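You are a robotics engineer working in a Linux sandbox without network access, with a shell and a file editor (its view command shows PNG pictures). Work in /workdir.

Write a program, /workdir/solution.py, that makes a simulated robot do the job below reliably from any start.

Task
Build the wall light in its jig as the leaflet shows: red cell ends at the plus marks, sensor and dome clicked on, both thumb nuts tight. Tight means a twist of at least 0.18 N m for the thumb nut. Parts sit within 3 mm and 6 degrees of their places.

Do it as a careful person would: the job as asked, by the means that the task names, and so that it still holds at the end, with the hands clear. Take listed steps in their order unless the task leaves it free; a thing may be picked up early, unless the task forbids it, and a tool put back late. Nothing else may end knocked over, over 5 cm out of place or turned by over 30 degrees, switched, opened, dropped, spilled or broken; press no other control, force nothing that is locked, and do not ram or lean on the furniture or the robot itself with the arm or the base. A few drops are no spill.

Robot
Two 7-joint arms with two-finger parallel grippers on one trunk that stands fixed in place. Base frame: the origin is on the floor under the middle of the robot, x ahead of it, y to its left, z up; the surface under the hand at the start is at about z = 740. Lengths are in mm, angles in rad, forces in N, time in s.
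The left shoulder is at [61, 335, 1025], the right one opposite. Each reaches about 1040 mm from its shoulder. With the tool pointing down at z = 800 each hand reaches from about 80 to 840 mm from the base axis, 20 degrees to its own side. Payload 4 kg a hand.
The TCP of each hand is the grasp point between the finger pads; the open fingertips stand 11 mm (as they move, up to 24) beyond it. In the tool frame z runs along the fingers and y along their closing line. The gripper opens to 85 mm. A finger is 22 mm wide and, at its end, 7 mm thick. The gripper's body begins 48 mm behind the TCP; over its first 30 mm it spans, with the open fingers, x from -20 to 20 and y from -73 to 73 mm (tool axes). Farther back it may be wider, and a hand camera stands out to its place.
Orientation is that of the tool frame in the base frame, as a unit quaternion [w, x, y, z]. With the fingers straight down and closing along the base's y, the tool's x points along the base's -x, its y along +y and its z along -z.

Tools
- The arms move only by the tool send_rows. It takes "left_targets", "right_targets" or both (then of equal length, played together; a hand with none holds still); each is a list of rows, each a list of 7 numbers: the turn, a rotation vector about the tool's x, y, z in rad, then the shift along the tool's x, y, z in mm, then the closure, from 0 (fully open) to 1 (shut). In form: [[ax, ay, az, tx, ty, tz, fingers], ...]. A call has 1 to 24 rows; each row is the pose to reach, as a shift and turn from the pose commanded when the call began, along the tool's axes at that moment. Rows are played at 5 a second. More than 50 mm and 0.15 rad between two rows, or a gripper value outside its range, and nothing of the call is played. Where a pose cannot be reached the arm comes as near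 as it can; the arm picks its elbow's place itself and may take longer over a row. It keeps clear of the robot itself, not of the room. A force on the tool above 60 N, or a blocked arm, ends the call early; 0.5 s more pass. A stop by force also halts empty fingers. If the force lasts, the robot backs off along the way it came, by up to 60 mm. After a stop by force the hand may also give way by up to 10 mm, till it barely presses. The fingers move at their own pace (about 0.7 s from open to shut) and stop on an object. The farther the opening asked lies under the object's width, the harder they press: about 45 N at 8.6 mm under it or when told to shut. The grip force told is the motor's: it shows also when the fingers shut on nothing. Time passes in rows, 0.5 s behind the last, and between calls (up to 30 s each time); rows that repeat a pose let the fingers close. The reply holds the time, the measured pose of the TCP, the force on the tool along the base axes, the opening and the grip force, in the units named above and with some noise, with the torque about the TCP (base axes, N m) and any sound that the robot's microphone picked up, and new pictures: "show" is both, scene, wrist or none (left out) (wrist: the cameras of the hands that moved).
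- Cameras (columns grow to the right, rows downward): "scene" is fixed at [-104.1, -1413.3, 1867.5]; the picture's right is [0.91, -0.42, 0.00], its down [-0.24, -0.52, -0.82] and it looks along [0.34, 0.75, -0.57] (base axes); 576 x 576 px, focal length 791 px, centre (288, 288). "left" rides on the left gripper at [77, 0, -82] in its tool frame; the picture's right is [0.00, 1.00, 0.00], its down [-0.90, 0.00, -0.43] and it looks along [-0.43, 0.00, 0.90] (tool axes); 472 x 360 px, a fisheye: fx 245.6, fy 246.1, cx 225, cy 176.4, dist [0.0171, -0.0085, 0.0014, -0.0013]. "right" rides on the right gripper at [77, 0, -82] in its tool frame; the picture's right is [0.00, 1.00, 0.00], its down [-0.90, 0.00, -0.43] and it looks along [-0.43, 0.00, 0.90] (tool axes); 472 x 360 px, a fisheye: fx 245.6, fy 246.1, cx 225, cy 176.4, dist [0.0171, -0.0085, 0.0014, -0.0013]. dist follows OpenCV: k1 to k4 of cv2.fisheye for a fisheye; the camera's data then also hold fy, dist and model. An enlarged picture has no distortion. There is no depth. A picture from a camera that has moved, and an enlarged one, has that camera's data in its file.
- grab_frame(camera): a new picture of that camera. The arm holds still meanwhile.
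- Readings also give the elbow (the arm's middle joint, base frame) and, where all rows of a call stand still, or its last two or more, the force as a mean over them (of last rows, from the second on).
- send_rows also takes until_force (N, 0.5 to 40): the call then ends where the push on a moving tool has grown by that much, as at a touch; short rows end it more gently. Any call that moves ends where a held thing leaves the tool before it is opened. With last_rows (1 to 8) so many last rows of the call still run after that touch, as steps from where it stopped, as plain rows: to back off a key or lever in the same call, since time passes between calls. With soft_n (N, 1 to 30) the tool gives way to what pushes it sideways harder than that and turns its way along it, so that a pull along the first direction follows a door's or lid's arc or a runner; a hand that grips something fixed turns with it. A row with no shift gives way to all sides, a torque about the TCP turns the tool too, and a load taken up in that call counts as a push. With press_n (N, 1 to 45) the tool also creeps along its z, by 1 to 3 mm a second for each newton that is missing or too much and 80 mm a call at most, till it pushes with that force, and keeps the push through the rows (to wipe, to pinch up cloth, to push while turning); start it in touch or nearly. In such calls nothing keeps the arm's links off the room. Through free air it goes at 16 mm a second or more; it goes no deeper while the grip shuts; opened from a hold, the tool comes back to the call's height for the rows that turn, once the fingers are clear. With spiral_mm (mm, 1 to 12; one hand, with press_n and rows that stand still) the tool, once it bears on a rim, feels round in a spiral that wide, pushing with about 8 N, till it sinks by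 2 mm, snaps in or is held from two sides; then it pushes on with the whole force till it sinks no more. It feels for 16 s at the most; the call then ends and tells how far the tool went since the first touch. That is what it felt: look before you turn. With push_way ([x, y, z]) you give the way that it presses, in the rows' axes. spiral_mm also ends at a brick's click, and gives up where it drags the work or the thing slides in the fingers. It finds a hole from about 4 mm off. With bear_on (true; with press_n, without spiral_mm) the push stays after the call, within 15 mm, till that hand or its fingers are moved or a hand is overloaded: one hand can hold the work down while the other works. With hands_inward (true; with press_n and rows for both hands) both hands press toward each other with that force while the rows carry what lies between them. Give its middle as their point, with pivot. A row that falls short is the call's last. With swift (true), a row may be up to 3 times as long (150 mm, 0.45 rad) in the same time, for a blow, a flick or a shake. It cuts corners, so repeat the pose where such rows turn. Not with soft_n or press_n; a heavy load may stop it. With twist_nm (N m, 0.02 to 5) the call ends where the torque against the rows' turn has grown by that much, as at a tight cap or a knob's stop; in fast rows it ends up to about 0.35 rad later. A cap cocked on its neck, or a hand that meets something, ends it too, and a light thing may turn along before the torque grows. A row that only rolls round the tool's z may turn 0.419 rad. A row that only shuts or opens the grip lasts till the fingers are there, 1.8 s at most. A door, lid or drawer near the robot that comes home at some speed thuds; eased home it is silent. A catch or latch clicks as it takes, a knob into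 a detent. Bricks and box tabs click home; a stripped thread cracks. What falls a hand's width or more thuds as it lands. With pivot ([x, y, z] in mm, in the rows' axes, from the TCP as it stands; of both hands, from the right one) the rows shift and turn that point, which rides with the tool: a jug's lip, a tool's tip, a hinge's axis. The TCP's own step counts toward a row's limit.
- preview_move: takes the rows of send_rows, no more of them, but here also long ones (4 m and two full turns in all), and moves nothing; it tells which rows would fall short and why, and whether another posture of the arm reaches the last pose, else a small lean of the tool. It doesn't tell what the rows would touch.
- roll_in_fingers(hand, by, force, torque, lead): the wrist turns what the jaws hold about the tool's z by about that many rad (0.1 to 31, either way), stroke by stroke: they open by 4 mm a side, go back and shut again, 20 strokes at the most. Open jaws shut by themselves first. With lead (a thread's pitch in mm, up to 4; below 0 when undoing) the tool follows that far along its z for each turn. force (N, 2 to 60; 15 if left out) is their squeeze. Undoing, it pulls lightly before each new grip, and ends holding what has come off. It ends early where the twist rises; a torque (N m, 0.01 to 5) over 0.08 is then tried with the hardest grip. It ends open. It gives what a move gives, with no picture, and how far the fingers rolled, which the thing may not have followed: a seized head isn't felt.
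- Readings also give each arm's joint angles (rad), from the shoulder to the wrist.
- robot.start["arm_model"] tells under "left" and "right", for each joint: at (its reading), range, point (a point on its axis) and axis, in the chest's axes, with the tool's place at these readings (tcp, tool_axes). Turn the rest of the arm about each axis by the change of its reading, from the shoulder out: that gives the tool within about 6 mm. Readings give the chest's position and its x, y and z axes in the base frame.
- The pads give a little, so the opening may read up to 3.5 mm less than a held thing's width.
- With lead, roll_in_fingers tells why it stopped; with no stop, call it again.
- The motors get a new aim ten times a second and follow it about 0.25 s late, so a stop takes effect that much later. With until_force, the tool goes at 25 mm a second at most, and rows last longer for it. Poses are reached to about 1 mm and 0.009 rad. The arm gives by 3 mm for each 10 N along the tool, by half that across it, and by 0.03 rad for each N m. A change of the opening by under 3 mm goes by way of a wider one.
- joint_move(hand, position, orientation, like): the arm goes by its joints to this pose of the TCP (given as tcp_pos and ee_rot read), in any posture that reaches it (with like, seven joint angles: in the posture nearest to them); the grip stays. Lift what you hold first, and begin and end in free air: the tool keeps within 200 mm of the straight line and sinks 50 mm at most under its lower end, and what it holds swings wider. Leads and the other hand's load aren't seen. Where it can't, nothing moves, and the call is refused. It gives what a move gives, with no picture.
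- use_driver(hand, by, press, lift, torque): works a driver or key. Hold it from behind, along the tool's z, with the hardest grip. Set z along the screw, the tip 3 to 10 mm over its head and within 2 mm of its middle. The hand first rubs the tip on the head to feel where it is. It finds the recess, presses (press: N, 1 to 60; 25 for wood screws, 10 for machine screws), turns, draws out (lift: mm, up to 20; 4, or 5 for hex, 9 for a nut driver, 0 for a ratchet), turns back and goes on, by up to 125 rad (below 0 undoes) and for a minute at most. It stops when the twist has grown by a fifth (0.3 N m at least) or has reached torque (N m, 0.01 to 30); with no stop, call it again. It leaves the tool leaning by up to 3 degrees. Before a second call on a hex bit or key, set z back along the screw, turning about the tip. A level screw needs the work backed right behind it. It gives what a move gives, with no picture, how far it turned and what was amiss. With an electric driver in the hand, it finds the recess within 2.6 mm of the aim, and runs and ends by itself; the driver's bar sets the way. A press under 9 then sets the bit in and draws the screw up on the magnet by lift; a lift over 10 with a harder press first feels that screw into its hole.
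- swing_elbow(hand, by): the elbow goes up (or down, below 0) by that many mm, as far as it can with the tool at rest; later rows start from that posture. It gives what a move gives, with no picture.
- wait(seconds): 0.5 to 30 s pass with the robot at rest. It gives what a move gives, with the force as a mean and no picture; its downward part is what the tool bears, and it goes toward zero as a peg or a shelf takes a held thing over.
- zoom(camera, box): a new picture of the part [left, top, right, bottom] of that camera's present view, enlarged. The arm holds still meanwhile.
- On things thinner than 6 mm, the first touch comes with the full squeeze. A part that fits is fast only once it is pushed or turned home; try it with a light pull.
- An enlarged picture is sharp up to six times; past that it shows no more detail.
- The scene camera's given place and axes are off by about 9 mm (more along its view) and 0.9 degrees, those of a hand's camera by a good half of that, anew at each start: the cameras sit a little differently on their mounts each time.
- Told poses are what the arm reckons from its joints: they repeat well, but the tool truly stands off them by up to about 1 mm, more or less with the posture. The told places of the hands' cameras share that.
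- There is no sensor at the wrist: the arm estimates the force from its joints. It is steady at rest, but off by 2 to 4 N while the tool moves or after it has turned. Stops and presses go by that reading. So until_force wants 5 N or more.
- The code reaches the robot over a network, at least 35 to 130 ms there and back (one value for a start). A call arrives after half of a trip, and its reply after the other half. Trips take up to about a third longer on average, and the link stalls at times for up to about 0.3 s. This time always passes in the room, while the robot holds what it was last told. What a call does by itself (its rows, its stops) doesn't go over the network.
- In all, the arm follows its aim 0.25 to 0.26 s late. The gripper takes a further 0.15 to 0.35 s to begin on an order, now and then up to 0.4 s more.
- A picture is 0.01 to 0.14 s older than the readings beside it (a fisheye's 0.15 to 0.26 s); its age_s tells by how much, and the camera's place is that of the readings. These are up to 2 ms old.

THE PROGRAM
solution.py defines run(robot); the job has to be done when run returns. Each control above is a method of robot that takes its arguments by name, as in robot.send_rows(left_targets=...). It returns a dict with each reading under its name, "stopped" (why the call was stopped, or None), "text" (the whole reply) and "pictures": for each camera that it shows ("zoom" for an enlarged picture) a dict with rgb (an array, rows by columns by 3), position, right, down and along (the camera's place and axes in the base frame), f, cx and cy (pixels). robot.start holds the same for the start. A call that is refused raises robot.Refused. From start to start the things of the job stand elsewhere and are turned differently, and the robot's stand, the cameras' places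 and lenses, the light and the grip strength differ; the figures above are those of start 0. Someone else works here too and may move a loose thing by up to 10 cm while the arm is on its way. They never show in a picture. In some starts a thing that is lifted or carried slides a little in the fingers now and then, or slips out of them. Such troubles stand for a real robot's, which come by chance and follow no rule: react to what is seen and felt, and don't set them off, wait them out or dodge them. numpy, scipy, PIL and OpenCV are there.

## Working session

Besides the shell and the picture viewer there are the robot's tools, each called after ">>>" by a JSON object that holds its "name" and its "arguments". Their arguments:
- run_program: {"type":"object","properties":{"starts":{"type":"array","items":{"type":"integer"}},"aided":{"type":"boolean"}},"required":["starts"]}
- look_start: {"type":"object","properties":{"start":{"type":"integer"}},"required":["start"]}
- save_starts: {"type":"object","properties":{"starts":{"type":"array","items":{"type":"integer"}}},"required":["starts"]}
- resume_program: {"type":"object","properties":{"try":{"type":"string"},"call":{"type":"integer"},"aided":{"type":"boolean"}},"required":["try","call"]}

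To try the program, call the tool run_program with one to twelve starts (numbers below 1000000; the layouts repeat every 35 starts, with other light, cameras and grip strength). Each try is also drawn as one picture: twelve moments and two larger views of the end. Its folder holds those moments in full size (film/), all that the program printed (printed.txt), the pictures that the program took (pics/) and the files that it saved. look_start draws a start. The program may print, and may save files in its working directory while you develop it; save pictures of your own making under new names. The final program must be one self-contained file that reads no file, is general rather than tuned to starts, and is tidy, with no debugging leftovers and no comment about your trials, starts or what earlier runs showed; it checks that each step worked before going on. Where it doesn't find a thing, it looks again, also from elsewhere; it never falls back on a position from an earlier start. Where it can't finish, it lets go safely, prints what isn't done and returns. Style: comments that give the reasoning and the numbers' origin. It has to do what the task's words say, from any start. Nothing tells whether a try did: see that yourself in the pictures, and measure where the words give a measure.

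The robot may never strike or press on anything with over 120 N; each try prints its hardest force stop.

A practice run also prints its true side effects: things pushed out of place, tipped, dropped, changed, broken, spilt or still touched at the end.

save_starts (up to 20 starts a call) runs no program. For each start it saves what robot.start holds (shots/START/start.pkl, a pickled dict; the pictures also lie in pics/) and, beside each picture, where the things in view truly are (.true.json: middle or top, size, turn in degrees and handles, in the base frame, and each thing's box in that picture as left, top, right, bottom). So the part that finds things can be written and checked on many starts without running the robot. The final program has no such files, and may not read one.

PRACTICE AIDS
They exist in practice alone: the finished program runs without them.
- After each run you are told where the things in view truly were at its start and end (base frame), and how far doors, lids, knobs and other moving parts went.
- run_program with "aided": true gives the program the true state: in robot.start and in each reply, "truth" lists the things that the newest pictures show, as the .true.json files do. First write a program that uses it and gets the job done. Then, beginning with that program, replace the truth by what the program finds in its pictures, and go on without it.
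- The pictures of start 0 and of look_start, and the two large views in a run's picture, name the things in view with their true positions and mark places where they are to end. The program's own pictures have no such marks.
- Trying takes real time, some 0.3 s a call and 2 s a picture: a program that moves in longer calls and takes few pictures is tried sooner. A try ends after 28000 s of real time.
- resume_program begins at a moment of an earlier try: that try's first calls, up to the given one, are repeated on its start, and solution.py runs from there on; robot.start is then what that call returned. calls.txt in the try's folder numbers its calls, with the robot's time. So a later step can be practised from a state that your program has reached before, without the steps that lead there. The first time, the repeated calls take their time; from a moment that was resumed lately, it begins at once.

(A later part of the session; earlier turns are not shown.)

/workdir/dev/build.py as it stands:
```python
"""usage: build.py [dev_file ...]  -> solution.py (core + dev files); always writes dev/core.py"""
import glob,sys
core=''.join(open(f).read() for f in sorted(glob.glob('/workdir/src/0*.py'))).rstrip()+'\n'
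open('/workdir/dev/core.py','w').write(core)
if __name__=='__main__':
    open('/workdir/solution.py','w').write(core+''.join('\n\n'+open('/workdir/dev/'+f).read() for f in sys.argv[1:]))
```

```bash
cd /workdir/dev; python build.py hook.py; wc -l ../src/*.py ../solution.py; cat ../src/01_*.py ../src/02_*.py
```

```text
   182 ../src/01_geometry.py
   165 ../src/02_parts.py
   168 ../src/03_vision.py
   198 ../src/04_find.py
   225 ../src/05_arm.py
   167 ../src/06_plan.py
   184 ../src/07_bench.py
   327 ../src/08_job.py
  1690 ../solution.py
  3306 total
"""Build the sensor wall light in its jig, in the order of the leaflet.

Every part has a model of its edges. The hand cameras first find the parts by colour and outline,
then the model is fitted to a close-up: before the grip, in the hand above the seat, and in the seat
after letting go. Lengths are in mm, angles in rad, forces in N; a pose is a 4 x 4 matrix.
"""
import contextlib
import functools
import itertools
import re
import typing

import cv2
import numpy as np
from numpy.linalg import inv, norm
from scipy import ndimage, sparse
from scipy.spatial import cKDTree
from scipy.spatial.transform import Rotation

UP = np.array([0.0, 0.0, 1.0])


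# ---------------------------------------------------------------------------------------- geometry

def pose(shift=(0, 0, 0), turn=(0, 0, 0)):
    """A pose from a position and a rotation, which is a vector or a matrix."""
    turn = np.array(turn, float)
    T = np.eye(4)
    T[:3, :3] = turn if turn.ndim == 2 else cv2.Rodrigues(turn)[0]
    T[:3, 3] = shift
    return T


def flat(x=0.0, y=0.0, z=0.0, yaw=0.0):
    return pose((x, y, z), (0, 0, yaw))


def nudge(six):
    return pose(six[:3], six[3:6])


def raised(T, height):
    return flat(z=height) @ T


def apply(T, points):
    """Points carried by a pose, or by each of a stack of poses."""
    points = np.asarray(points, float)
    if T.ndim == 2:
        return points @ T[:3, :3].T + T[:3, 3]
    return points @ T[:, :3, :3].transpose(0, 2, 1) + T[:, None, :3, 3]


def unit(v):
    return v / (norm(v, axis=-1, keepdims=True) + 1e-12)


def wrap(angle, period=2 * np.pi):
    return (angle + period / 2) % period - period / 2


def turn_of(T):
    return Rotation.from_matrix(T[:3, :3]).as_rotvec()


def swing(a, b):
    """The shortest turn that takes direction a to direction b."""
    axis = np.cross(a, b)
    return unit(axis) * np.arctan2(norm(axis), np.dot(a, b))


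def yaw_of(T):
    return np.arctan2(T[1, 0], T[0, 0])


def tilt_of(T):
    return np.arccos(np.clip(T[2, 2], -1, 1))


def close(a, b, distance, angle):
    return norm(a[:3, 3] - b[:3, 3]) < distance and norm(turn_of(inv(a) @ b)) < angle


def ramp(value, zero, one):
    return np.clip((value - zero) / (one - zero), 0, 1)


def rect(length, width, z, x=0.0, y=0.0):
    return np.array([[x + a * length / 2, y + b * width / 2, z] for a, b in ((1, -1), (1, 1), (-1, 1), (-1, -1))])


def disc(diameter, z, x=0.0, y=0.0, n=32):
    """A polygon whose sides touch the circle, since edges are sampled at the middle of the sides."""
    a = np.arange(n) * 2 * np.pi / n
    r = diameter / 2 / np.cos(np.pi / n)
    return np.c_[x + r * np.cos(a), y + r * np.sin(a), np.full(n, z)]


class Chart:
    """A grid over a part of the bench: rows run along x, columns along y."""

    def __init__(self, low, high, cell):
        self.low, self.cell = np.array(low[:2], float), cell
        self.size = tuple(4 * np.ceil((high[:2] - self.low) / cell / 4).astype(int))

    def points(self, z):
        return np.dstack([np.moveaxis(np.indices(self.size), 0, -1) * self.cell + self.low, np.full(self.size, z)])

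    def fill(self, image, points, value):
        corners = ((points[:, :2] - self.low) / self.cell * 16)[:, ::-1].round().astype(np.int32)
        cv2.fillConvexPoly(image, cv2.convexHull(corners), float(value), shift=4)

    def read(self, image, points):
        cells = np.clip(((points[..., :2] - self.low) / self.cell).round().astype(int), 0, np.array(self.size) - 1)
        return image[cells[..., 0], cells[..., 1]]


class Shape:
    """Convex solids, and points along their edges, each with the normals of the faces that meet there."""

    def __init__(self, step=1.0):
        self.step = step
        self.solids = []
        self.edges = np.zeros((0, 4, 3))  # point, tangent, normal, normal

    def _sample(self, lines):
        counts = np.clip(np.round(norm(lines[:, 1] - lines[:, 0], axis=1) / self.step), 1, 70).astype(int)
        share = np.concatenate([(np.arange(k) + 0.5) / k for k in counts])[:, None]
        a, b, first, second = np.repeat(lines, counts, 0).transpose(1, 0, 2)
        self.edges = np.r_[self.edges, np.stack([a + share * (b - a), unit(b - a), first, second], 1)]

    def loft(self, *rings, at=None, edges=True, solid=True):
        """Add the solid through these rings, which run anticlockwise and are listed from the bottom up."""
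        here = np.array(rings) if at is None else apply(at, rings)
        after = np.roll(here, -1, 1)
        sides = unit(np.cross(after[:-1] - here[:-1], here[1:] - here[:-1]))
        top = np.broadcast_to(unit(np.cross(here[0, 1] - here[0, 0], here[0, 2] - here[0, 1])), here[:1].shape)
        faces = np.concatenate([-top, sides, top])
        if edges:
            self._sample(np.stack([here, after, faces[:-1], faces[1:]], 2).reshape(-1, 4, 3))
            self._sample(np.stack([here[:-1], here[1:], sides, np.roll(sides, 1, 1)], 2).reshape(-1, 4, 3))
        if solid:
            normals = np.r_[faces[0, :1], sides.reshape(-1, 3), faces[-1, :1]]
            through = np.r_[here[0, :1], here[:-1].reshape(-1, 3), here[-1, :1]]
            self.solids.append((normals, (normals * through).sum(1), here.reshape(-1, 3)))
        return self

    def box(self, length, width, bottom, top, x=0.0, y=0.0, **how):
        return self.loft(rect(length, width, bottom, x, y), rect(length, width, top, x, y), **how)

    def lathe(self, *profile, x=0.0, n=32, **how):
        """Add a round solid; the profile lists (diameter, height)."""
        return self.loft(*[disc(d, z, x, n=n) for d, z in profile], **how)

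    def mark(self, ring, at=np.eye(4)):
        """Add an outline that lies on a face: a hole or a print."""
        ring = apply(at, ring)
        up = np.broadcast_to(at[:3, 2], ring.shape)
        self._sample(np.stack([ring, np.roll(ring, -1, 0), up, 0 * up], 1))
        return self

    def hides(self, points, eye):
        """Which points lie behind one of the solids, seen from the eye."""
        way = unit(eye - points)
        hidden = np.zeros(len(points), bool)
        for normals, offsets, corners in self.solids:
            middle = corners.mean(0)
            near = np.flatnonzero((way @ (eye - middle)) ** 2
                                  > ((eye - middle) ** 2).sum() - ((corners - middle) ** 2).sum(1).max())
            rate = way[near] @ normals.T
            cut = (offsets - 0.05 - points[near] @ normals.T) / np.where(abs(rate) < 1e-9, 1e-9, rate)
            hidden[near] |= np.where(rate < 0, cut, 0).max(1, initial=0) < np.where(rate >= 0, cut, 1e9).min(1)
        return hidden

    def outline(self, eye):
        """Points and tangents of the silhouettes and creases that the eye sees."""
        point, _, first, second = self.edges.transpose(1, 0, 2)
        a, b = ((eye - point) * first).sum(1) > 0, ((eye - point) * second).sum(1) > 0
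        seen = self.edges[(a != b) | (a & ((first * second).sum(1) < 0.82)), :2]
        return seen[~self.hides(seen[:, 0], eye)]


# ------------------------------------------------------------------------------------------- parts
# All sizes are measured from close-ups. A part's frame lies in the middle of its underside, x along it.

BOTH = (1, -1)
STUDS = (127, -127)
LEDS = (96, 65, 34, -34, -65, -96)
BAYS = (55.5, -13.5, -82.5)


def jig_shape():
    shape = Shape(1.5).box(329, 88.7, -6, -0.6, edges=False).mark(rect(329, 88.7, -0.6))
    for a in BOTH:
        for length, width, x, y in [(10.3, 39.7, 145.5 * a, 0)] + [(23.7, 10.3, 114.8 * a, 32.7 * b) for b in BOTH]:
            shape.loft(rect(length, width, 0, x, y), rect(length, width, 7.85, x, y),
                       rect(length - 5.6, width - 5.6, 10.75, x, y))
        for b in BOTH:
            shape.mark(disc(8.4, 0.3, 155.5 * a, 35.9 * b, 16))
    return shape


def rack_shape():
    shape = Shape(1.5).box(134, 80, 0, 4)
    for x, a, b in itertools.product((-44, 0, 44), BOTH, BOTH):
        shape.box(3, 6, 4, 12, x + 11.2 * a, 22 * b)
    return shape


def case_shape():
    """The board's bay and the plus marks are toward +x."""
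    shape = Shape().box(279, 53, 0, 3.6, edges=False)
    for a, x in zip(BOTH, STUDS):
        shape.box(279.8, 2.8, 0.2, 11.4, y=25.5 * a).box(2.8, 48.2, 0.2, 11.4, 138.5 * a)
        shape.box(24.8, 2, 3.6, 9.7, 104.9, 19.55 * a)
        shape.loft(rect(17.7, 46.4, 3.6, x), rect(17.7, 46.4, 22.1, x), rect(13.1, 41.8, 25.1, x))
        shape.lathe((5, 25), (5, 46.5), x=x, n=16).lathe((5, 46.5), (5, 60.1), (3, 61.3), x=x, n=16)
    for x in (-116.9, -48, 20.9, 89.8):
        shape.box(2.7, 24.9, 3.6, 17.55, x)
    arm = np.array([[4.05, -1.25, 3.7], [4.05, 1.25, 3.7], [1.25, 1.25, 3.7]])
    plus = np.concatenate([apply(flat(yaw=k * np.pi / 2), arm) for k in range(4)])
    for x in BAYS:
        for a, b in itertools.product(BOTH, BOTH):
            shape.box(5.8, 2.8, 3.6, 12.9, x + 22 * a, 11.1 * b)
        for y in (-18.5, 0, 18.5):
            shape.mark(plus, flat(x + 27, y))
    return shape


def board_shape():
    shape = Shape(0.7).box(25.5, 35.9, 0.1, 1.6).box(13.7, 13.7, 1.6, 18)
    for a, b in itertools.product(BOTH, BOTH):
        shape.box(5.9, 4, 1.6, 3, 6 * a, 13 * b)
    return shape


def cell_shape():
    """The red end is toward +x; as a solid of its own it gives an edge where the colour changes."""
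    lying = pose((0, 0, 9), (0, np.pi / 2, 0))
    return (Shape().lathe((16.3, -32.4), (18.35, -31.9), (18.35, 20.35), at=lying)
            .lathe((18.4, 20.35), (18.4, 31.6), (16.7, 32.4), at=lying).mark(disc(6.4, 33.2, n=16), lying))


def strip_shape():
    shape = Shape().box(268.8, 40, 0, 1.6)
    for a, x in zip(BOTH, STUDS):
        shape.mark(disc(6.05, 1.6, x, n=16)).box(24.6, 1.8, 1.6, 4.8, y=11.4 * a).box(1.8, 24.6, 1.6, 4.8, 11.4 * a)
    for x in LEDS:
        shape.lathe((9.05, 1.6), (9.05, 2.9), (5.2, 6.15), x=x, n=24)
    return shape


def cup_shape():
    underside = pose(turn=(np.pi, 0, 0))
    return Shape().lathe((26.7, 0), (26.9, 16.1)).mark(disc(24.3, 16.1)).mark(disc(11, 0), underside)


def lens_shape():
    shape = Shape().box(91.9, 32.75, 8.6, 10.4)
    for x in (-31, 0, 31):
        shape.lathe((12, 0), (20, 8.6), x=x, n=12, edges=False)
    return shape


def hood_shape():
    shape = Shape().box(280, 54, 0, 37).lathe((20.7, 37), (20.7, 39.85), (18.6, 40.9)).mark(disc(14.5, 40.9))
    for x in STUDS:
        shape.mark(disc(6.2, 37, x, n=16))
    for x in LEDS:
        shape.mark(disc(23.7, 37, x))
    return shape


def tip_reach(width):
    """How far the fingertips stand beyond the TCP: they ride on 57.5 mm links, at 11 mm when open."""
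    return np.sqrt(57.5 ** 2 - (width / 2 - 5.5) ** 2) - 33


@functools.lru_cache(None)
def hand_shape(width):
    """What the gripper hides from its camera at this opening, in the tool frame and a little oversize."""
    inner, tip = width / 2 - 0.4, tip_reach(width)
    shape = Shape().box(62, 76, -110, -62, edges=False)
    for side in (flat(), flat(yaw=np.pi)):
        def section(depth, near, far, z):
            return rect(depth, far - near, z, y=(near + far) / 2)
        shape.loft(section(23, inner, inner + 7, tip - 38), section(23, inner, inner + 7, tip - 2), at=side, edges=False)
        shape.loft(section(29, inner + 4, inner + 16, tip - 38), section(24, inner + 4, inner + 15, tip - 7),
                   at=side, edges=False)
        shape.loft(section(41, 5, 78, -85), section(41, inner, inner + 38, tip - 45),
                   section(41, inner, inner + 18, tip - 35), at=side, edges=False)
    return shape


# The side of the two shut pads that faces the camera: a mark whose place in the tool frame never changes.
PAD_SIDE = pose((11, 0, 4.5), (0, np.pi / 2, 0))
PADS = Shape(0.3).mark(rect(34, 11.31, 0)).mark(rect(34, 1.5, 0))
FINGERS = Shape(0.3).mark(np.array([(16.9, 11.8, 0), (-4, 12, 0), (-8.3, 9.8, 0), (-8.3, -9.8, 0), (-4, -12, 0), (16.9, -11.8, 0)]))


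class Kind:
    """A sort of thing. `paint` lists (colour, outline) as it looks from above; `ways` is how many turns about
    z look alike, 0 for a round thing; `crisp` is the support that its edges get where they truly are."""

    def __init__(self, name, shape, paint, ways, crisp):
        self.name, self.shape, self.paint, self.ways, self.crisp = name, shape, paint, ways, crisp
        self.corners = np.concatenate([solid[2] for solid in shape.solids])
        self.radius = norm(self.corners[:, :2], axis=1).max()
        self.height = self.corners[:, 2].max()


JIG = Kind('jig', jig_shape(), [('pale', rect(329, 88, 0))], 2, 0.35)
RACK = Kind('rack', rack_shape(), [('grey', rect(134, 80, 0))], 2, 0.3)
CASE = Kind('back case', case_shape(), [('grey', rect(280, 54, 0))], 1, 0.25)
BOARD = Kind('driver board', board_shape(), [('resin', rect(25, 35, 0)), ('grey', rect(14, 14, 0))], 2, 0.28)
CELL = Kind('cell', cell_shape(), [('blue', rect(53, 18, 0, -6)), ('red', rect(12, 18, 0, 26.5))], 1, 0.55)
STRIP = Kind('lamp strip', strip_shape(), [('white', rect(267, 40, 0))], 2, 0.35)
SENSOR = Kind('sensor', Shape(0.7).box(19.9, 19.9, 0.2, 14).lathe((8.6, 14), (8.6, 17.6)),
              [('orange', rect(20, 20, 0)), (None, disc(9, 0))], 4, 0.45)
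CUP = Kind('reflector cup', cup_shape(), [('plain', disc(27, 0)), ('glitter', disc(15, 0))], 0, 0.52)
LENS = Kind('lens', lens_shape(), [('haze', rect(92, 33, 0))], 2, 0.6)
HOOD = Kind('hood', hood_shape(), [('yellow', rect(280, 54, 0))] + [(None, disc(24, 0, x)) for x in LEDS], 2, 0.45)
NUT = Kind('thumb nut', Shape(0.7).lathe((13.5, 0), (13.5, 5)).lathe((25, 5), (24.05, 14.6)).mark(disc(5.6, 14.6)),
           [('black', disc(25, 0))], 0, 0.5)
DOME = Kind('dome', Shape(0.7).lathe((25.9, 0), (25.9, 9.3), (22, 15.2), (16, 17.3), (8, 18.8)),
            [('pale', disc(24, 0))], 0, 0.58)
STUD = Kind('stud', Shape(0.3).lathe((5, 0), (5, 11.1), (3, 12.3)), [], 0, 0.4)  # what stands out of the hood

KIT = {JIG: 1, RACK: 1, CASE: 1, BOARD: 1, CELL: 3, STRIP: 1, SENSOR: 1, CUP: 6, LENS: 2, HOOD: 1, NUT: 2, DOME: 1}
RESTS_AT = {JIG: 6, STRIP: 12}  # above the bench: the jig's frame is on top of its plate, the strip lies on two rests


class Grip(typing.NamedTuple):
    """How a part is held: the fingers close along its y."""
    width: float
    middle: float  # height of the faces that the pads press on
    tips: float  # height of the fingertips, which must clear both the bench and the part's seat
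    entry: float  # how far above its seat the part is clear of what guides it
    slide: float = 0  # how far off its middle it may be held
    roll: float = 0  # how far the hand may lean across the closing line to reach it


GRIPS = {CASE: Grip(54, 6.5, 2, 11, 30, 0.3), BOARD: Grip(14, 12, 6, 21), CELL: Grip(18.2, 9, 3, 14, 5, 0.3),
         STRIP: Grip(40, 0.8, -6, 37, 30, 0.3), SENSOR: Grip(20, 10, 6, 3.5), CUP: Grip(26.8, 9, 3, 5),
         LENS: Grip(33, 9.5, 3, 8, 15, 0.3), HOOD: Grip(54, 27, 16, 50, 30, 0.3),
         NUT: Grip(25.2, 9.5, 4, 13), DOME: Grip(25.8, 5, 2.3, 4)}
```

```bash
cd /workdir; cat src/03_*.py src/04_*.py
```

```text
# ------------------------------------------------------------------------------------------ vision

class View:
    """A picture from a hand camera, with the tool's pose and opening and the camera's pose on the tool."""

    def __init__(self, picture, hand, width, mount):
        self.hand, self.width, self.pose = hand, width, hand @ mount
        self.rgb = np.asarray(picture['rgb'], np.float32)
        self.focal = np.array([picture['f'], picture.get('fy', picture['f'])])
        self.centre = np.array([picture['cx'], picture['cy']])
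        self.fisheye = picture['dist'] if picture.get('model') == 'fisheye' else None
        # The square root evens out the grain, so that edges between dark faces count too.
        self.tones = cv2.GaussianBlur(np.sqrt(self.rgb + 8) * 16, (0, 0), 0.8)

    def pixels(self, q):
        """Where points given in the camera's frame show."""
        if self.fisheye is None:
            return q[..., :2] / np.maximum(q[..., 2:], 1e-3) * self.focal + self.centre
        r = norm(q[..., :2], axis=-1, keepdims=True) + 1e-9
        t = np.minimum(np.arctan2(r, q[..., 2:]), 1.5)
        return q[..., :2] / r * t * np.polyval([*self.fisheye[::-1], 1], t * t) * self.focal + self.centre

    def project(self, points):
        return self.pixels(apply(inv(self.pose), points))

    def scale(self, points):
        """Pixels to a mm at these points."""
        return self.focal[0] / np.median(norm(points - self.pose[:3, 3], axis=-1))

    def shows(self, points, covers=()):
        """Which points are in the picture and not behind the hand or one of the covers (shape, pose)."""
        uv = self.project(points)
        clear = (uv > 3).all(1) & (uv < np.array(self.rgb.shape[1::-1]) - 4).all(1)
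        if self.fisheye is not None:
            clear &= norm((uv - self.centre) / self.focal, axis=1) < 1.05  # the lens ends here
        for shape, at in [(hand_shape(round(self.width)), self.hand), *covers]:
            back = inv(at)
            clear[clear] = ~shape.hides(apply(back, points[clear]), apply(back, self.pose[:3, 3]))
        return clear

    def outline(self, shape, at, covers=()):
        edges = shape.outline(apply(inv(at), self.pose[:3, 3]))
        return edges[self.shows(apply(at, edges[:, 0]), covers)]

    @staticmethod
    def read(image, uv, how=cv2.INTER_LINEAR):
        uv = uv.astype(np.float32)
        return cv2.remap(image, uv[..., 0], uv[..., 1], how, borderMode=cv2.BORDER_REPLICATE)

    def levelled(self, spot, half, cell):
        """This view as a camera in the same place would have it looking straight down, cut to a square round
        a spot. In it a thing keeps its looks as it moves sideways."""
        chart, eye = Chart(spot - half, spot + half, cell), self.pose[:3, 3]
        row, column = (eye[:2] - chart.low) / cell
        smooth = cv2.GaussianBlur(self.rgb, (0, 0), 0.4 * cell * self.scale(spot))
        picture = dict(rgb=self.read(smooth, self.project(chart.points(spot[2]))),
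                       f=(eye[2] - spot[2]) / cell, cx=column, cy=row)
        return View(picture, self.hand, self.width, inv(self.hand) @ pose(eye, [[0, 1, 0], [1, 0, 0], [0, 0, -1]]))

    def trace(self, edges, seen_at):
        """Pixels and directions of the edges of a shape whose pose in the camera's frame is seen_at."""
        uv = self.pixels(apply(seen_at, edges[:, 0]))
        return uv, unit(self.pixels(apply(seen_at, edges[:, 0] + 0.1 * edges[:, 1])) - uv)

    def grain(self):
        """The way the edges run at each pixel, as a vector of twice their angle; near 1 long at a clear edge."""
        gx, gy = (cv2.Sobel(self.tones, -1, a, 1 - a, scale=1 / 8) for a in (1, 0))
        xx, yy, xy = (gx * gx).sum(2), (gy * gy).sum(2), (gx * gy).sum(2)
        field = np.dstack([yy - xx, -2 * xy]) / (cv2.dilate(xx + yy, None) + 9)[..., None]
        field[[0, -1]] = field[:, [0, -1]] = 0
        return field

    def support(self, edges, poses, blur=0.0):
        """For each pose, how well edges in the picture run along these edges: 0 by chance, 1 at best."""
        field = cv2.GaussianBlur(self.grain, (0, 0), blur) if blur else self.grain
        uv, way = self.trace(edges, inv(self.pose) @ poses)
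        found = self.read(field, uv)
        return (found[..., 0] * (way[..., 0] ** 2 - way[..., 1] ** 2) + found[..., 1] * 2 * way.prod(-1)).mean(-1)

    def match(self, edges, seen_at, reach):
        """Search across each edge for the picture's edge: its pixels, the normals, and weights."""
        uv, way = self.trace(edges, seen_at)
        across = way[:, ::-1] * [1, -1]
        steps = np.arange(-np.ceil(reach) - 1.5, np.ceil(reach) + 1.6, 0.5)
        line = uv[:, None] + steps[:, None] * across[:, None]
        profile = sum(self.read(self.tones, line + a * way[:, None], cv2.INTER_CUBIC) for a in (-1.5, 0, 1.5)) / 3
        slope = norm(profile[:, 2:] - profile[:, :-2], axis=2)
        before, here, after, steps = slope[:, :-2], slope[:, 1:-1], slope[:, 2:], steps[2:-2]
        peaks = np.where((here >= before) & (here > after), here, 0)
        best = np.argmax(peaks / (peaks + 8) * np.exp(-1.1 * (steps / reach) ** 2), 1)
        before, here, after = (a[np.arange(len(best)), best] for a in (before, peaks, after))
        offset = steps[best] + np.clip(0.25 * (after - before) / np.maximum(2 * here - before - after, 1e-6), -1, 1)
        return uv + offset[:, None] * across, across, here ** 2 / (here ** 2 + 25)


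def adjust(sights, spread, reaches, start=None):
    """Robust least squares on edges. A sight is (view, edges, function from the unknowns to the shape's
    pose in the camera's frame); `spread` is how far each unknown is expected to be off zero."""
    spread = np.array(spread, float)
    x = np.zeros(len(spread)) if start is None else np.array(start, float)
    free = np.flatnonzero(spread)
    for reach in reaches:
        matches = [view.match(edges, seen_at(x), reach) for view, edges, seen_at in sights]

        def misses(y):
            return np.concatenate([((view.pixels(apply(seen_at(y), edges[:, 0])) - uv) * across).sum(1)
                                   for (view, edges, seen_at), (uv, across, _) in zip(sights, matches)])
        miss, trust = misses(x), np.concatenate([m[2] for m in matches])
        slopes = np.array([(misses(x + 1e-3 * np.diag(spread)[k]) - miss) / 1e-3 for k in free]).T
        step = np.zeros(len(free))
        for _ in range(6):
            # Neighbouring points err alike, so ten of them count as one.
            weight = 0.1 * trust / (1 + ((miss + slopes @ step) / (reach / 3.5)) ** 2)
            step = -np.linalg.solve(slopes.T @ (slopes * weight[:, None]) + np.eye(len(free)),
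                                    slopes.T @ (weight * miss) + x[free] / spread[free])
        x[free] += step * spread[free]
    return x


def nudges(six):
    poses = np.tile(np.eye(4), (len(six), 1, 1))
    poses[:, :3, 3], poses[:, :3, :3] = six[:, :3], Rotation.from_rotvec(six[:, 3:]).as_matrix()
    return poses


def search(seen, guess, spans):
    """The nudge within +-spans (shifts, then turns) with most support, from a coarse grid to ever finer ones.
    The grid lies along the principal directions of motion in the picture, so its steps are alike in pixels."""
    seen = [(view, edges[::len(edges) // 150 + 1], len(edges)) for view, edges in seen]
    probes = guess @ nudges(np.r_[np.zeros((1, 6)), 0.01 * np.diag(spans)])
    uv = np.concatenate([view.project(apply(probes, edges[:, 0])) for view, edges, _ in seen], 1)
    axes, extents, _ = np.linalg.svd((uv[1:] - uv[0]).reshape(6, -1) / 0.01 / np.sqrt(uv.shape[1]), full_matrices=False)
    limits = abs(axes).sum(0) * extents
    step = 1.5
    while np.prod(2 * np.round(limits / step) + 1) > 3000:
        step *= 1.15
    best, counts = np.zeros((1, 6)), np.round(limits / step)
    while step > 0.9:
        moves = np.stack(np.meshgrid(*[np.arange(-n, n + 1) for n in counts]), -1).reshape(-1, 6)
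        shares = np.unique((best[:, None] + moves * step / (extents + 1e-9) @ axes.T).reshape(-1, 6).round(6), axis=0)
        shares = shares[abs(shares).max(1) < 1.25]
        poses = guess @ nudges(shares * spans)
        score = sum(weight * view.support(edges, poses, 0.35 * step) for view, edges, weight in seen)
        best = shares[np.argsort(-score)[:30]]
        step /= 2
        counts = np.minimum(np.round(limits / step), 1)
    return best[0] * spans


def fit(views, shape, guess, spread, spans=None, covers=()):
    """The pose near `guess` at which the shape best fits the views, and the support that it has there.
    With `spans` a search comes first, since the edges alone pull only from a few pixels off."""
    def outlines(at):
        found = [(view, view.outline(shape, at, covers)) for view in views]
        return [(view, edges) for view, edges in found if len(edges) >= 12]
    seen, x = outlines(guess), np.zeros(6)
    if seen and spans is not None:
        x = search(seen, guess, np.array(spans, float))
        seen = outlines(guess @ nudge(x))
    if not seen:
        return guess, 0.0
    sights = [(view, edges, lambda y, T=inv(view.pose) @ guess: T @ nudge(y)) for view, edges in seen]
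    at = guess @ nudge(adjust(sights, spread, (5, 4, 3, 2, 2), x))
    return at, np.average([view.support(edges, at[None])[0] for view, edges in seen],
                          weights=[len(edges) for _, edges in seen])


# ---------------------------------------------------------------------------------- finding things

class Thing:
    """A thing on the bench, with a score for how surely it is what it seems."""

    def __init__(self, kind, at, score=2.5):
        self.kind, self.pose, self.score = kind, at, score

    @property
    def middle(self):
        return apply(self.pose, (0, 0, self.kind.height / 2))

    @property
    def points(self):
        return apply(self.pose, self.kind.shape.edges[::3, 0])

    def covers(self, point, margin=0.0):
        hull = cv2.convexHull(apply(self.pose, self.kind.corners)[:, :2].astype(np.float32))
        return cv2.pointPolygonTest(hull, (float(point[0]), float(point[1])), True) > -margin


def top_view(views, chart, z):
    """The views as one picture of the plane at height z, each spot taken from those that see it nearest and
    steepest. The mat serves as a colour card, which undoes exposure and colour cast."""
    points = chart.points(z)
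    total, weights = np.zeros(points.shape), np.full(chart.size, 1e-30)
    for view in views:
        seen = view.shows(points[::4, ::4].reshape(-1, 3)).reshape(chart.size[0] // 4, -1)
        seen = cv2.erode(seen.astype(np.uint8), None).repeat(4, 0).repeat(4, 1)
        r, g, b = view.rgb.transpose(2, 0, 1)
        mat = (g > 1.3 * r + 5) & (g > b)
        gain = np.array([58, 100, 86]) / np.median(view.rgb[mat], 0) if mat.mean() > 0.02 else 1.0
        ray = points - view.pose[:3, 3]
        weight = seen * (300 * ray[..., 2] ** 2 / norm(ray, axis=2) ** 3) ** 10
        total += view.read(view.rgb, view.project(points)) * gain * weight[..., None]
        weights += weight
    return (total / weights[..., None]).astype(np.float32)


def colours(top):
    """How far each spot of a top view has each colour. The mat reads warm -0.25, cool -0.07, light 81."""
    r, g, b = top.transpose(2, 0, 1)
    warm, cool, light = (r - g) / (r + g + 10), (b - g) / (b + g + 10), top.mean(2)
    plain = ramp(warm, -0.14, -0.07) * ramp(warm, 0.13, 0.07) * ramp(abs(cool), 0.14, 0.08)
    contrast = cv2.morphologyEx(light, cv2.MORPH_GRADIENT, np.ones((3, 3)))
    mat = ramp(warm, -0.1, -0.16) * ramp(cool, 0.03, -0.01)
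    mat_cool = cv2.blur(mat * cool, (31, 31)) / (cv2.blur(mat, (31, 31)) + 1e-3)
    return {
        'mat': mat,
        'plain': plain,
        'black': plain * ramp(light, 115, 90) * (light > 0),
        'grey': plain * ramp(light, 175, 145) * (light > 0),
        'haze': plain * ramp(light, 100, 115),
        'pale': plain * ramp(light, 110, 135),
        'white': plain * ramp(light, 140, 175),
        'glitter': plain * ramp(contrast / (light + 60), 0.12, 0.3),
        'resin': ramp(warm, -0.05, -0.1) * ramp(cool - mat_cool, -0.005, -0.03),
        'yellow': ramp(cool, -0.2, -0.3) * ramp(warm, -0.05, 0) * ramp(warm, 0.2, 0.14),
        'orange': ramp(warm, 0.1, 0.16) * ramp(cool, -0.05, -0.1),
        'red': ramp(warm, 0.12, 0.22) * ramp(cool, -0.14, -0.08),
        'blue': ramp(cool, 0.06, 0.13)}


def outlines_like(kind, maps, chart, count):
    """Up to `count` (score, x, y, yaw) where the kind's colours fill its outline and end there."""
    shrink = 2 if kind.radius > 60 else 1
    cell = chart.cell * shrink
    half = 2 * cell * np.ceil((kind.radius + 14) / cell / 2)
    stamp = Chart((-half, -half), (half, half), cell)
    names = {name for name, _ in kind.paint if name}
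    rim = kind.paint[0][0] if kind.paint[0][0] in ('yellow', 'orange', 'blue') else 'plain'
    maps = {name: cv2.blur(maps[name], (shrink, shrink))[::shrink, ::shrink] for name in names | {rim}}
    turns = int(np.clip(kind.radius, 24, 90) / kind.ways) if kind.ways else 1
    yaws, scores = np.arange(turns) * 2 * np.pi / max(kind.ways, 1) / turns, []
    for yaw in yaws:
        patches = np.zeros(stamp.size, np.uint8)
        for k, (_, outline) in enumerate(kind.paint, 1):
            stamp.fill(patches, apply(flat(yaw=yaw), outline), k)
        away = cv2.distanceTransform((patches == 0).astype(np.uint8), cv2.DIST_L2, 3) * cell
        areas = [(rim, (away > 3) & (away < 11))] + [(name, patches == k) for k, (name, _) in enumerate(kind.paint, 1) if name]
        spill, *filled = [cv2.filter2D(maps[name], -1, area / area.sum()).clip(0) for name, area in areas]
        scores.append(np.prod(filled, 0) ** (1 / len(filled)) * (1 - spill))
    best, found = np.max(scores, 0), []
    while len(found) < count and best.max() > 0.2:
        i, j = np.unravel_index(best.argmax(), best.shape)
        found.append((best[i, j], *(chart.low + cell * np.array([i, j])), yaws[np.argmax([s[i, j] for s in scores])]))
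        cv2.circle(best, (int(j), int(i)), int(max(18, kind.radius / 2) / cell), 0, -1)
    return found


def best_views(views, kind, at, count):
    """The views that show most of a thing, and largest."""
    points = apply(at, kind.shape.edges[::7, 0])
    worth = np.array([view.shows(points).mean() ** 3 * view.scale(points) for view in views])
    return [views[k] for k in np.argsort(-worth)[:count] if worth[k] > 0.5 * worth.max()]


def find_things(views, wanted, chart, table):
    """Things lying on the bench as they usually do, the likeliest first; `wanted` counts them by kind."""
    maps = functools.cache(lambda z: colours(top_view(views, chart, table + z)))
    found = []
    for kind, count in wanted.items():
        for score, x, y, yaw in outlines_like(kind, maps(37 if kind is HOOD else 10), chart, count + 3):
            guess = flat(x, y, table + RESTS_AT.get(kind, 0), yaw)
            seen = best_views(views, kind, guess, 2)
            turn = 11 / kind.radius * bool(kind.ways)
            # The case's outline doesn't tell which end has the board's bay; its inside does.
            at, support = max((fit(seen, kind.shape, guess @ flat(yaw=flip), (9, 9, 1, 0, 0, turn), (9, 9, 0, 0, 0, turn))
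                               for flip in ((0, np.pi) if kind is CASE else (0,))), key=lambda result: result[1])
            if score + support / kind.crisp > 1:
                found.append(Thing(kind, at, score + support / kind.crisp))
    kept = []
    for thing in sorted(found, key=lambda thing: -thing.score):
        rivals = [other for other in kept if {other.kind, thing.kind} != {RACK, CELL}]
        if not any(other.covers(thing.middle) or thing.covers(other.middle) for other in rivals):
            kept.append(thing)
    return kept


def strange_spots(view, kind, things, chart, table):
    """Where something of about this kind's size lies on the mat that is none of the known things."""
    points = chart.points(table + 8)
    top = top_view([view], chart, table + 8)
    known = np.zeros(view.rgb.shape[:2], np.uint8)
    for thing in things:
        cv2.fillConvexPoly(known, cv2.convexHull(view.project(thing.points).astype(np.int32)), 1)
    strange = (colours(top)['mat'] < 0.5) & (top[..., 1] > 0) & (view.read(cv2.dilate(known, None), view.project(points)) == 0)
    patches, count = ndimage.label(ndimage.binary_opening(strange, np.ones((3, 3))))
    usual = cv2.contourArea(cv2.convexHull(kind.corners[:, :2].astype(np.float32))) / chart.cell ** 2
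    return [points[patches == k].mean(0) for k in range(1, count + 1) if 0.2 < (patches == k).sum() / usual < 3]


def postures(kind):
    """The turns in which a fallen part is looked for. A small one may lie any way up, a long one lies about level."""
    def turns(count, ways=1):
        return np.arange(count // ways) * 2 * np.pi / count
    if kind.radius < 30:
        angles = [(yaw, tip, spin) for tip in np.linspace(0, np.pi, 13) for yaw in turns(int(23 * np.sin(tip)) + 1)
                  for spin in turns(24, kind.ways or 24)]
    else:
        angles = [(yaw, tip, 0) for yaw in turns(2 * int(kind.radius), kind.ways) for tip in {LENS: (0, np.pi)}.get(kind, (0,))]
        angles += [(0, tip * np.pi / 2, 0) for tip in BOTH if kind is CELL]
    return Rotation.from_euler('ZYZ', angles).as_matrix()


def locate(views, kind, spot, heights, covers, possible):
    """A thing of this kind in any posture near a spot, with its middle at one of the heights, or None. The
    outline of each posture is slid over each view; the best matches of all views together are then fitted."""
    cell, reach = max(1.0, kind.radius / 60), 30 + kind.radius / 4
    across = np.arange(-reach, reach, 1.5 * cell)
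    middles = np.stack(np.meshgrid(spot[0] + across, spot[1] + across, heights), -1).reshape(len(across), -1, 3)
    levelled = [view.levelled(spot, kind.radius + reach + 15, cell) for view in views]
    fields = [(view, cv2.GaussianBlur(view.grain, (0, 0), 1.0), view.project(middles)) for view in levelled]
    guesses = []
    for turn in postures(kind):
        at, score = pose(spot, turn) @ flat(z=-kind.height / 2), 0
        for view, field, where in fields:
            uv, way = view.trace(kind.shape.outline(apply(inv(at), view.pose[:3, 3])), inv(view.pose) @ at)
            uv = (uv - view.project(spot)).round().astype(int)
            stamp = np.zeros((2 * abs(uv).max() + 1,) * 2 + (2,), np.float32)
            stamp[tuple(uv.T[::-1] + len(stamp) // 2)] = np.c_[way[:, 0] ** 2 - way[:, 1] ** 2, 2 * way.prod(1)]
            score += view.read(sum(cv2.filter2D(field[..., k], -1, stamp[..., k]) for k in (0, 1)) / norm(stamp), where)
        guesses.append((score.max(), pose(middles.reshape(-1, 3)[score.argmax()] - spot) @ at))
    guesses = guesses[:1] + sorted(guesses, key=lambda guess: -guess[0])[:20 if kind.radius < 30 else 6]
    spans = None if kind.radius < 30 else (6, 6, 10, 0.5 * (kind is not CELL), 0.3, 0.03)
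    best, most = None, 0
    for _, guess in guesses:
        at = fit(views, kind.shape, guess, (5, 5, 5, 0.2, 0.2, 0.2), spans)[0] if spans else guess
        for seen in (levelled, views):
            at, support = fit(seen, kind.shape, at, (5, 5, 5, 0.2, 0.2, 0.2), covers=covers)
        thing = Thing(kind, at, 1 + support / kind.crisp)
        evidence = (support - 0.2) * sum(len(view.outline(kind.shape, at, covers)) for view in views)
        if support > 0.8 * kind.crisp and evidence > most and possible(thing):
            best, most = thing, evidence
    return best


def mount_from_pads(view):
    """The camera's pose on the tool as far as a close-up of the shut pads tells it: all but its tilt."""
    pads = view.hand @ PAD_SIDE
    pads = pads @ nudge(search([(view, np.r_[PADS.edges, FINGERS.edges][:, :2])], pads, np.array([14, 9, 12, 0, 0, 0])))
    return PAD_SIDE @ inv(pads) @ view.pose


def calibrate(close_up, views, jig, mount):
    """The camera's pose on the tool, and the jig's pose: the pads fix the camera to the hand, and its tilt
    follows from the jig, which is level and in the same place in every view."""
    def sight(view, edges, at):
        return view, edges, lambda x: inv(view.hand @ mount @ nudge(x)) @ at(x)
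    sights = [sight(close_up, PADS.edges[:, :2], lambda x: close_up.hand @ PAD_SIDE)] * 3
    for view in views:
        edges = view.outline(JIG.shape, jig)
        if len(edges) > 150:
            sights.append(sight(view, edges, lambda x: jig @ nudge(x[6:])))
    x = adjust(sights, [4, 4, 4, 0.015, 0.015, 0.015, 5, 5, 2, 0, 0, 0.02], (8, 6, 5, 4, 3, 3, 2, 2))
    return mount @ nudge(x), jig @ nudge(x[6:])
```

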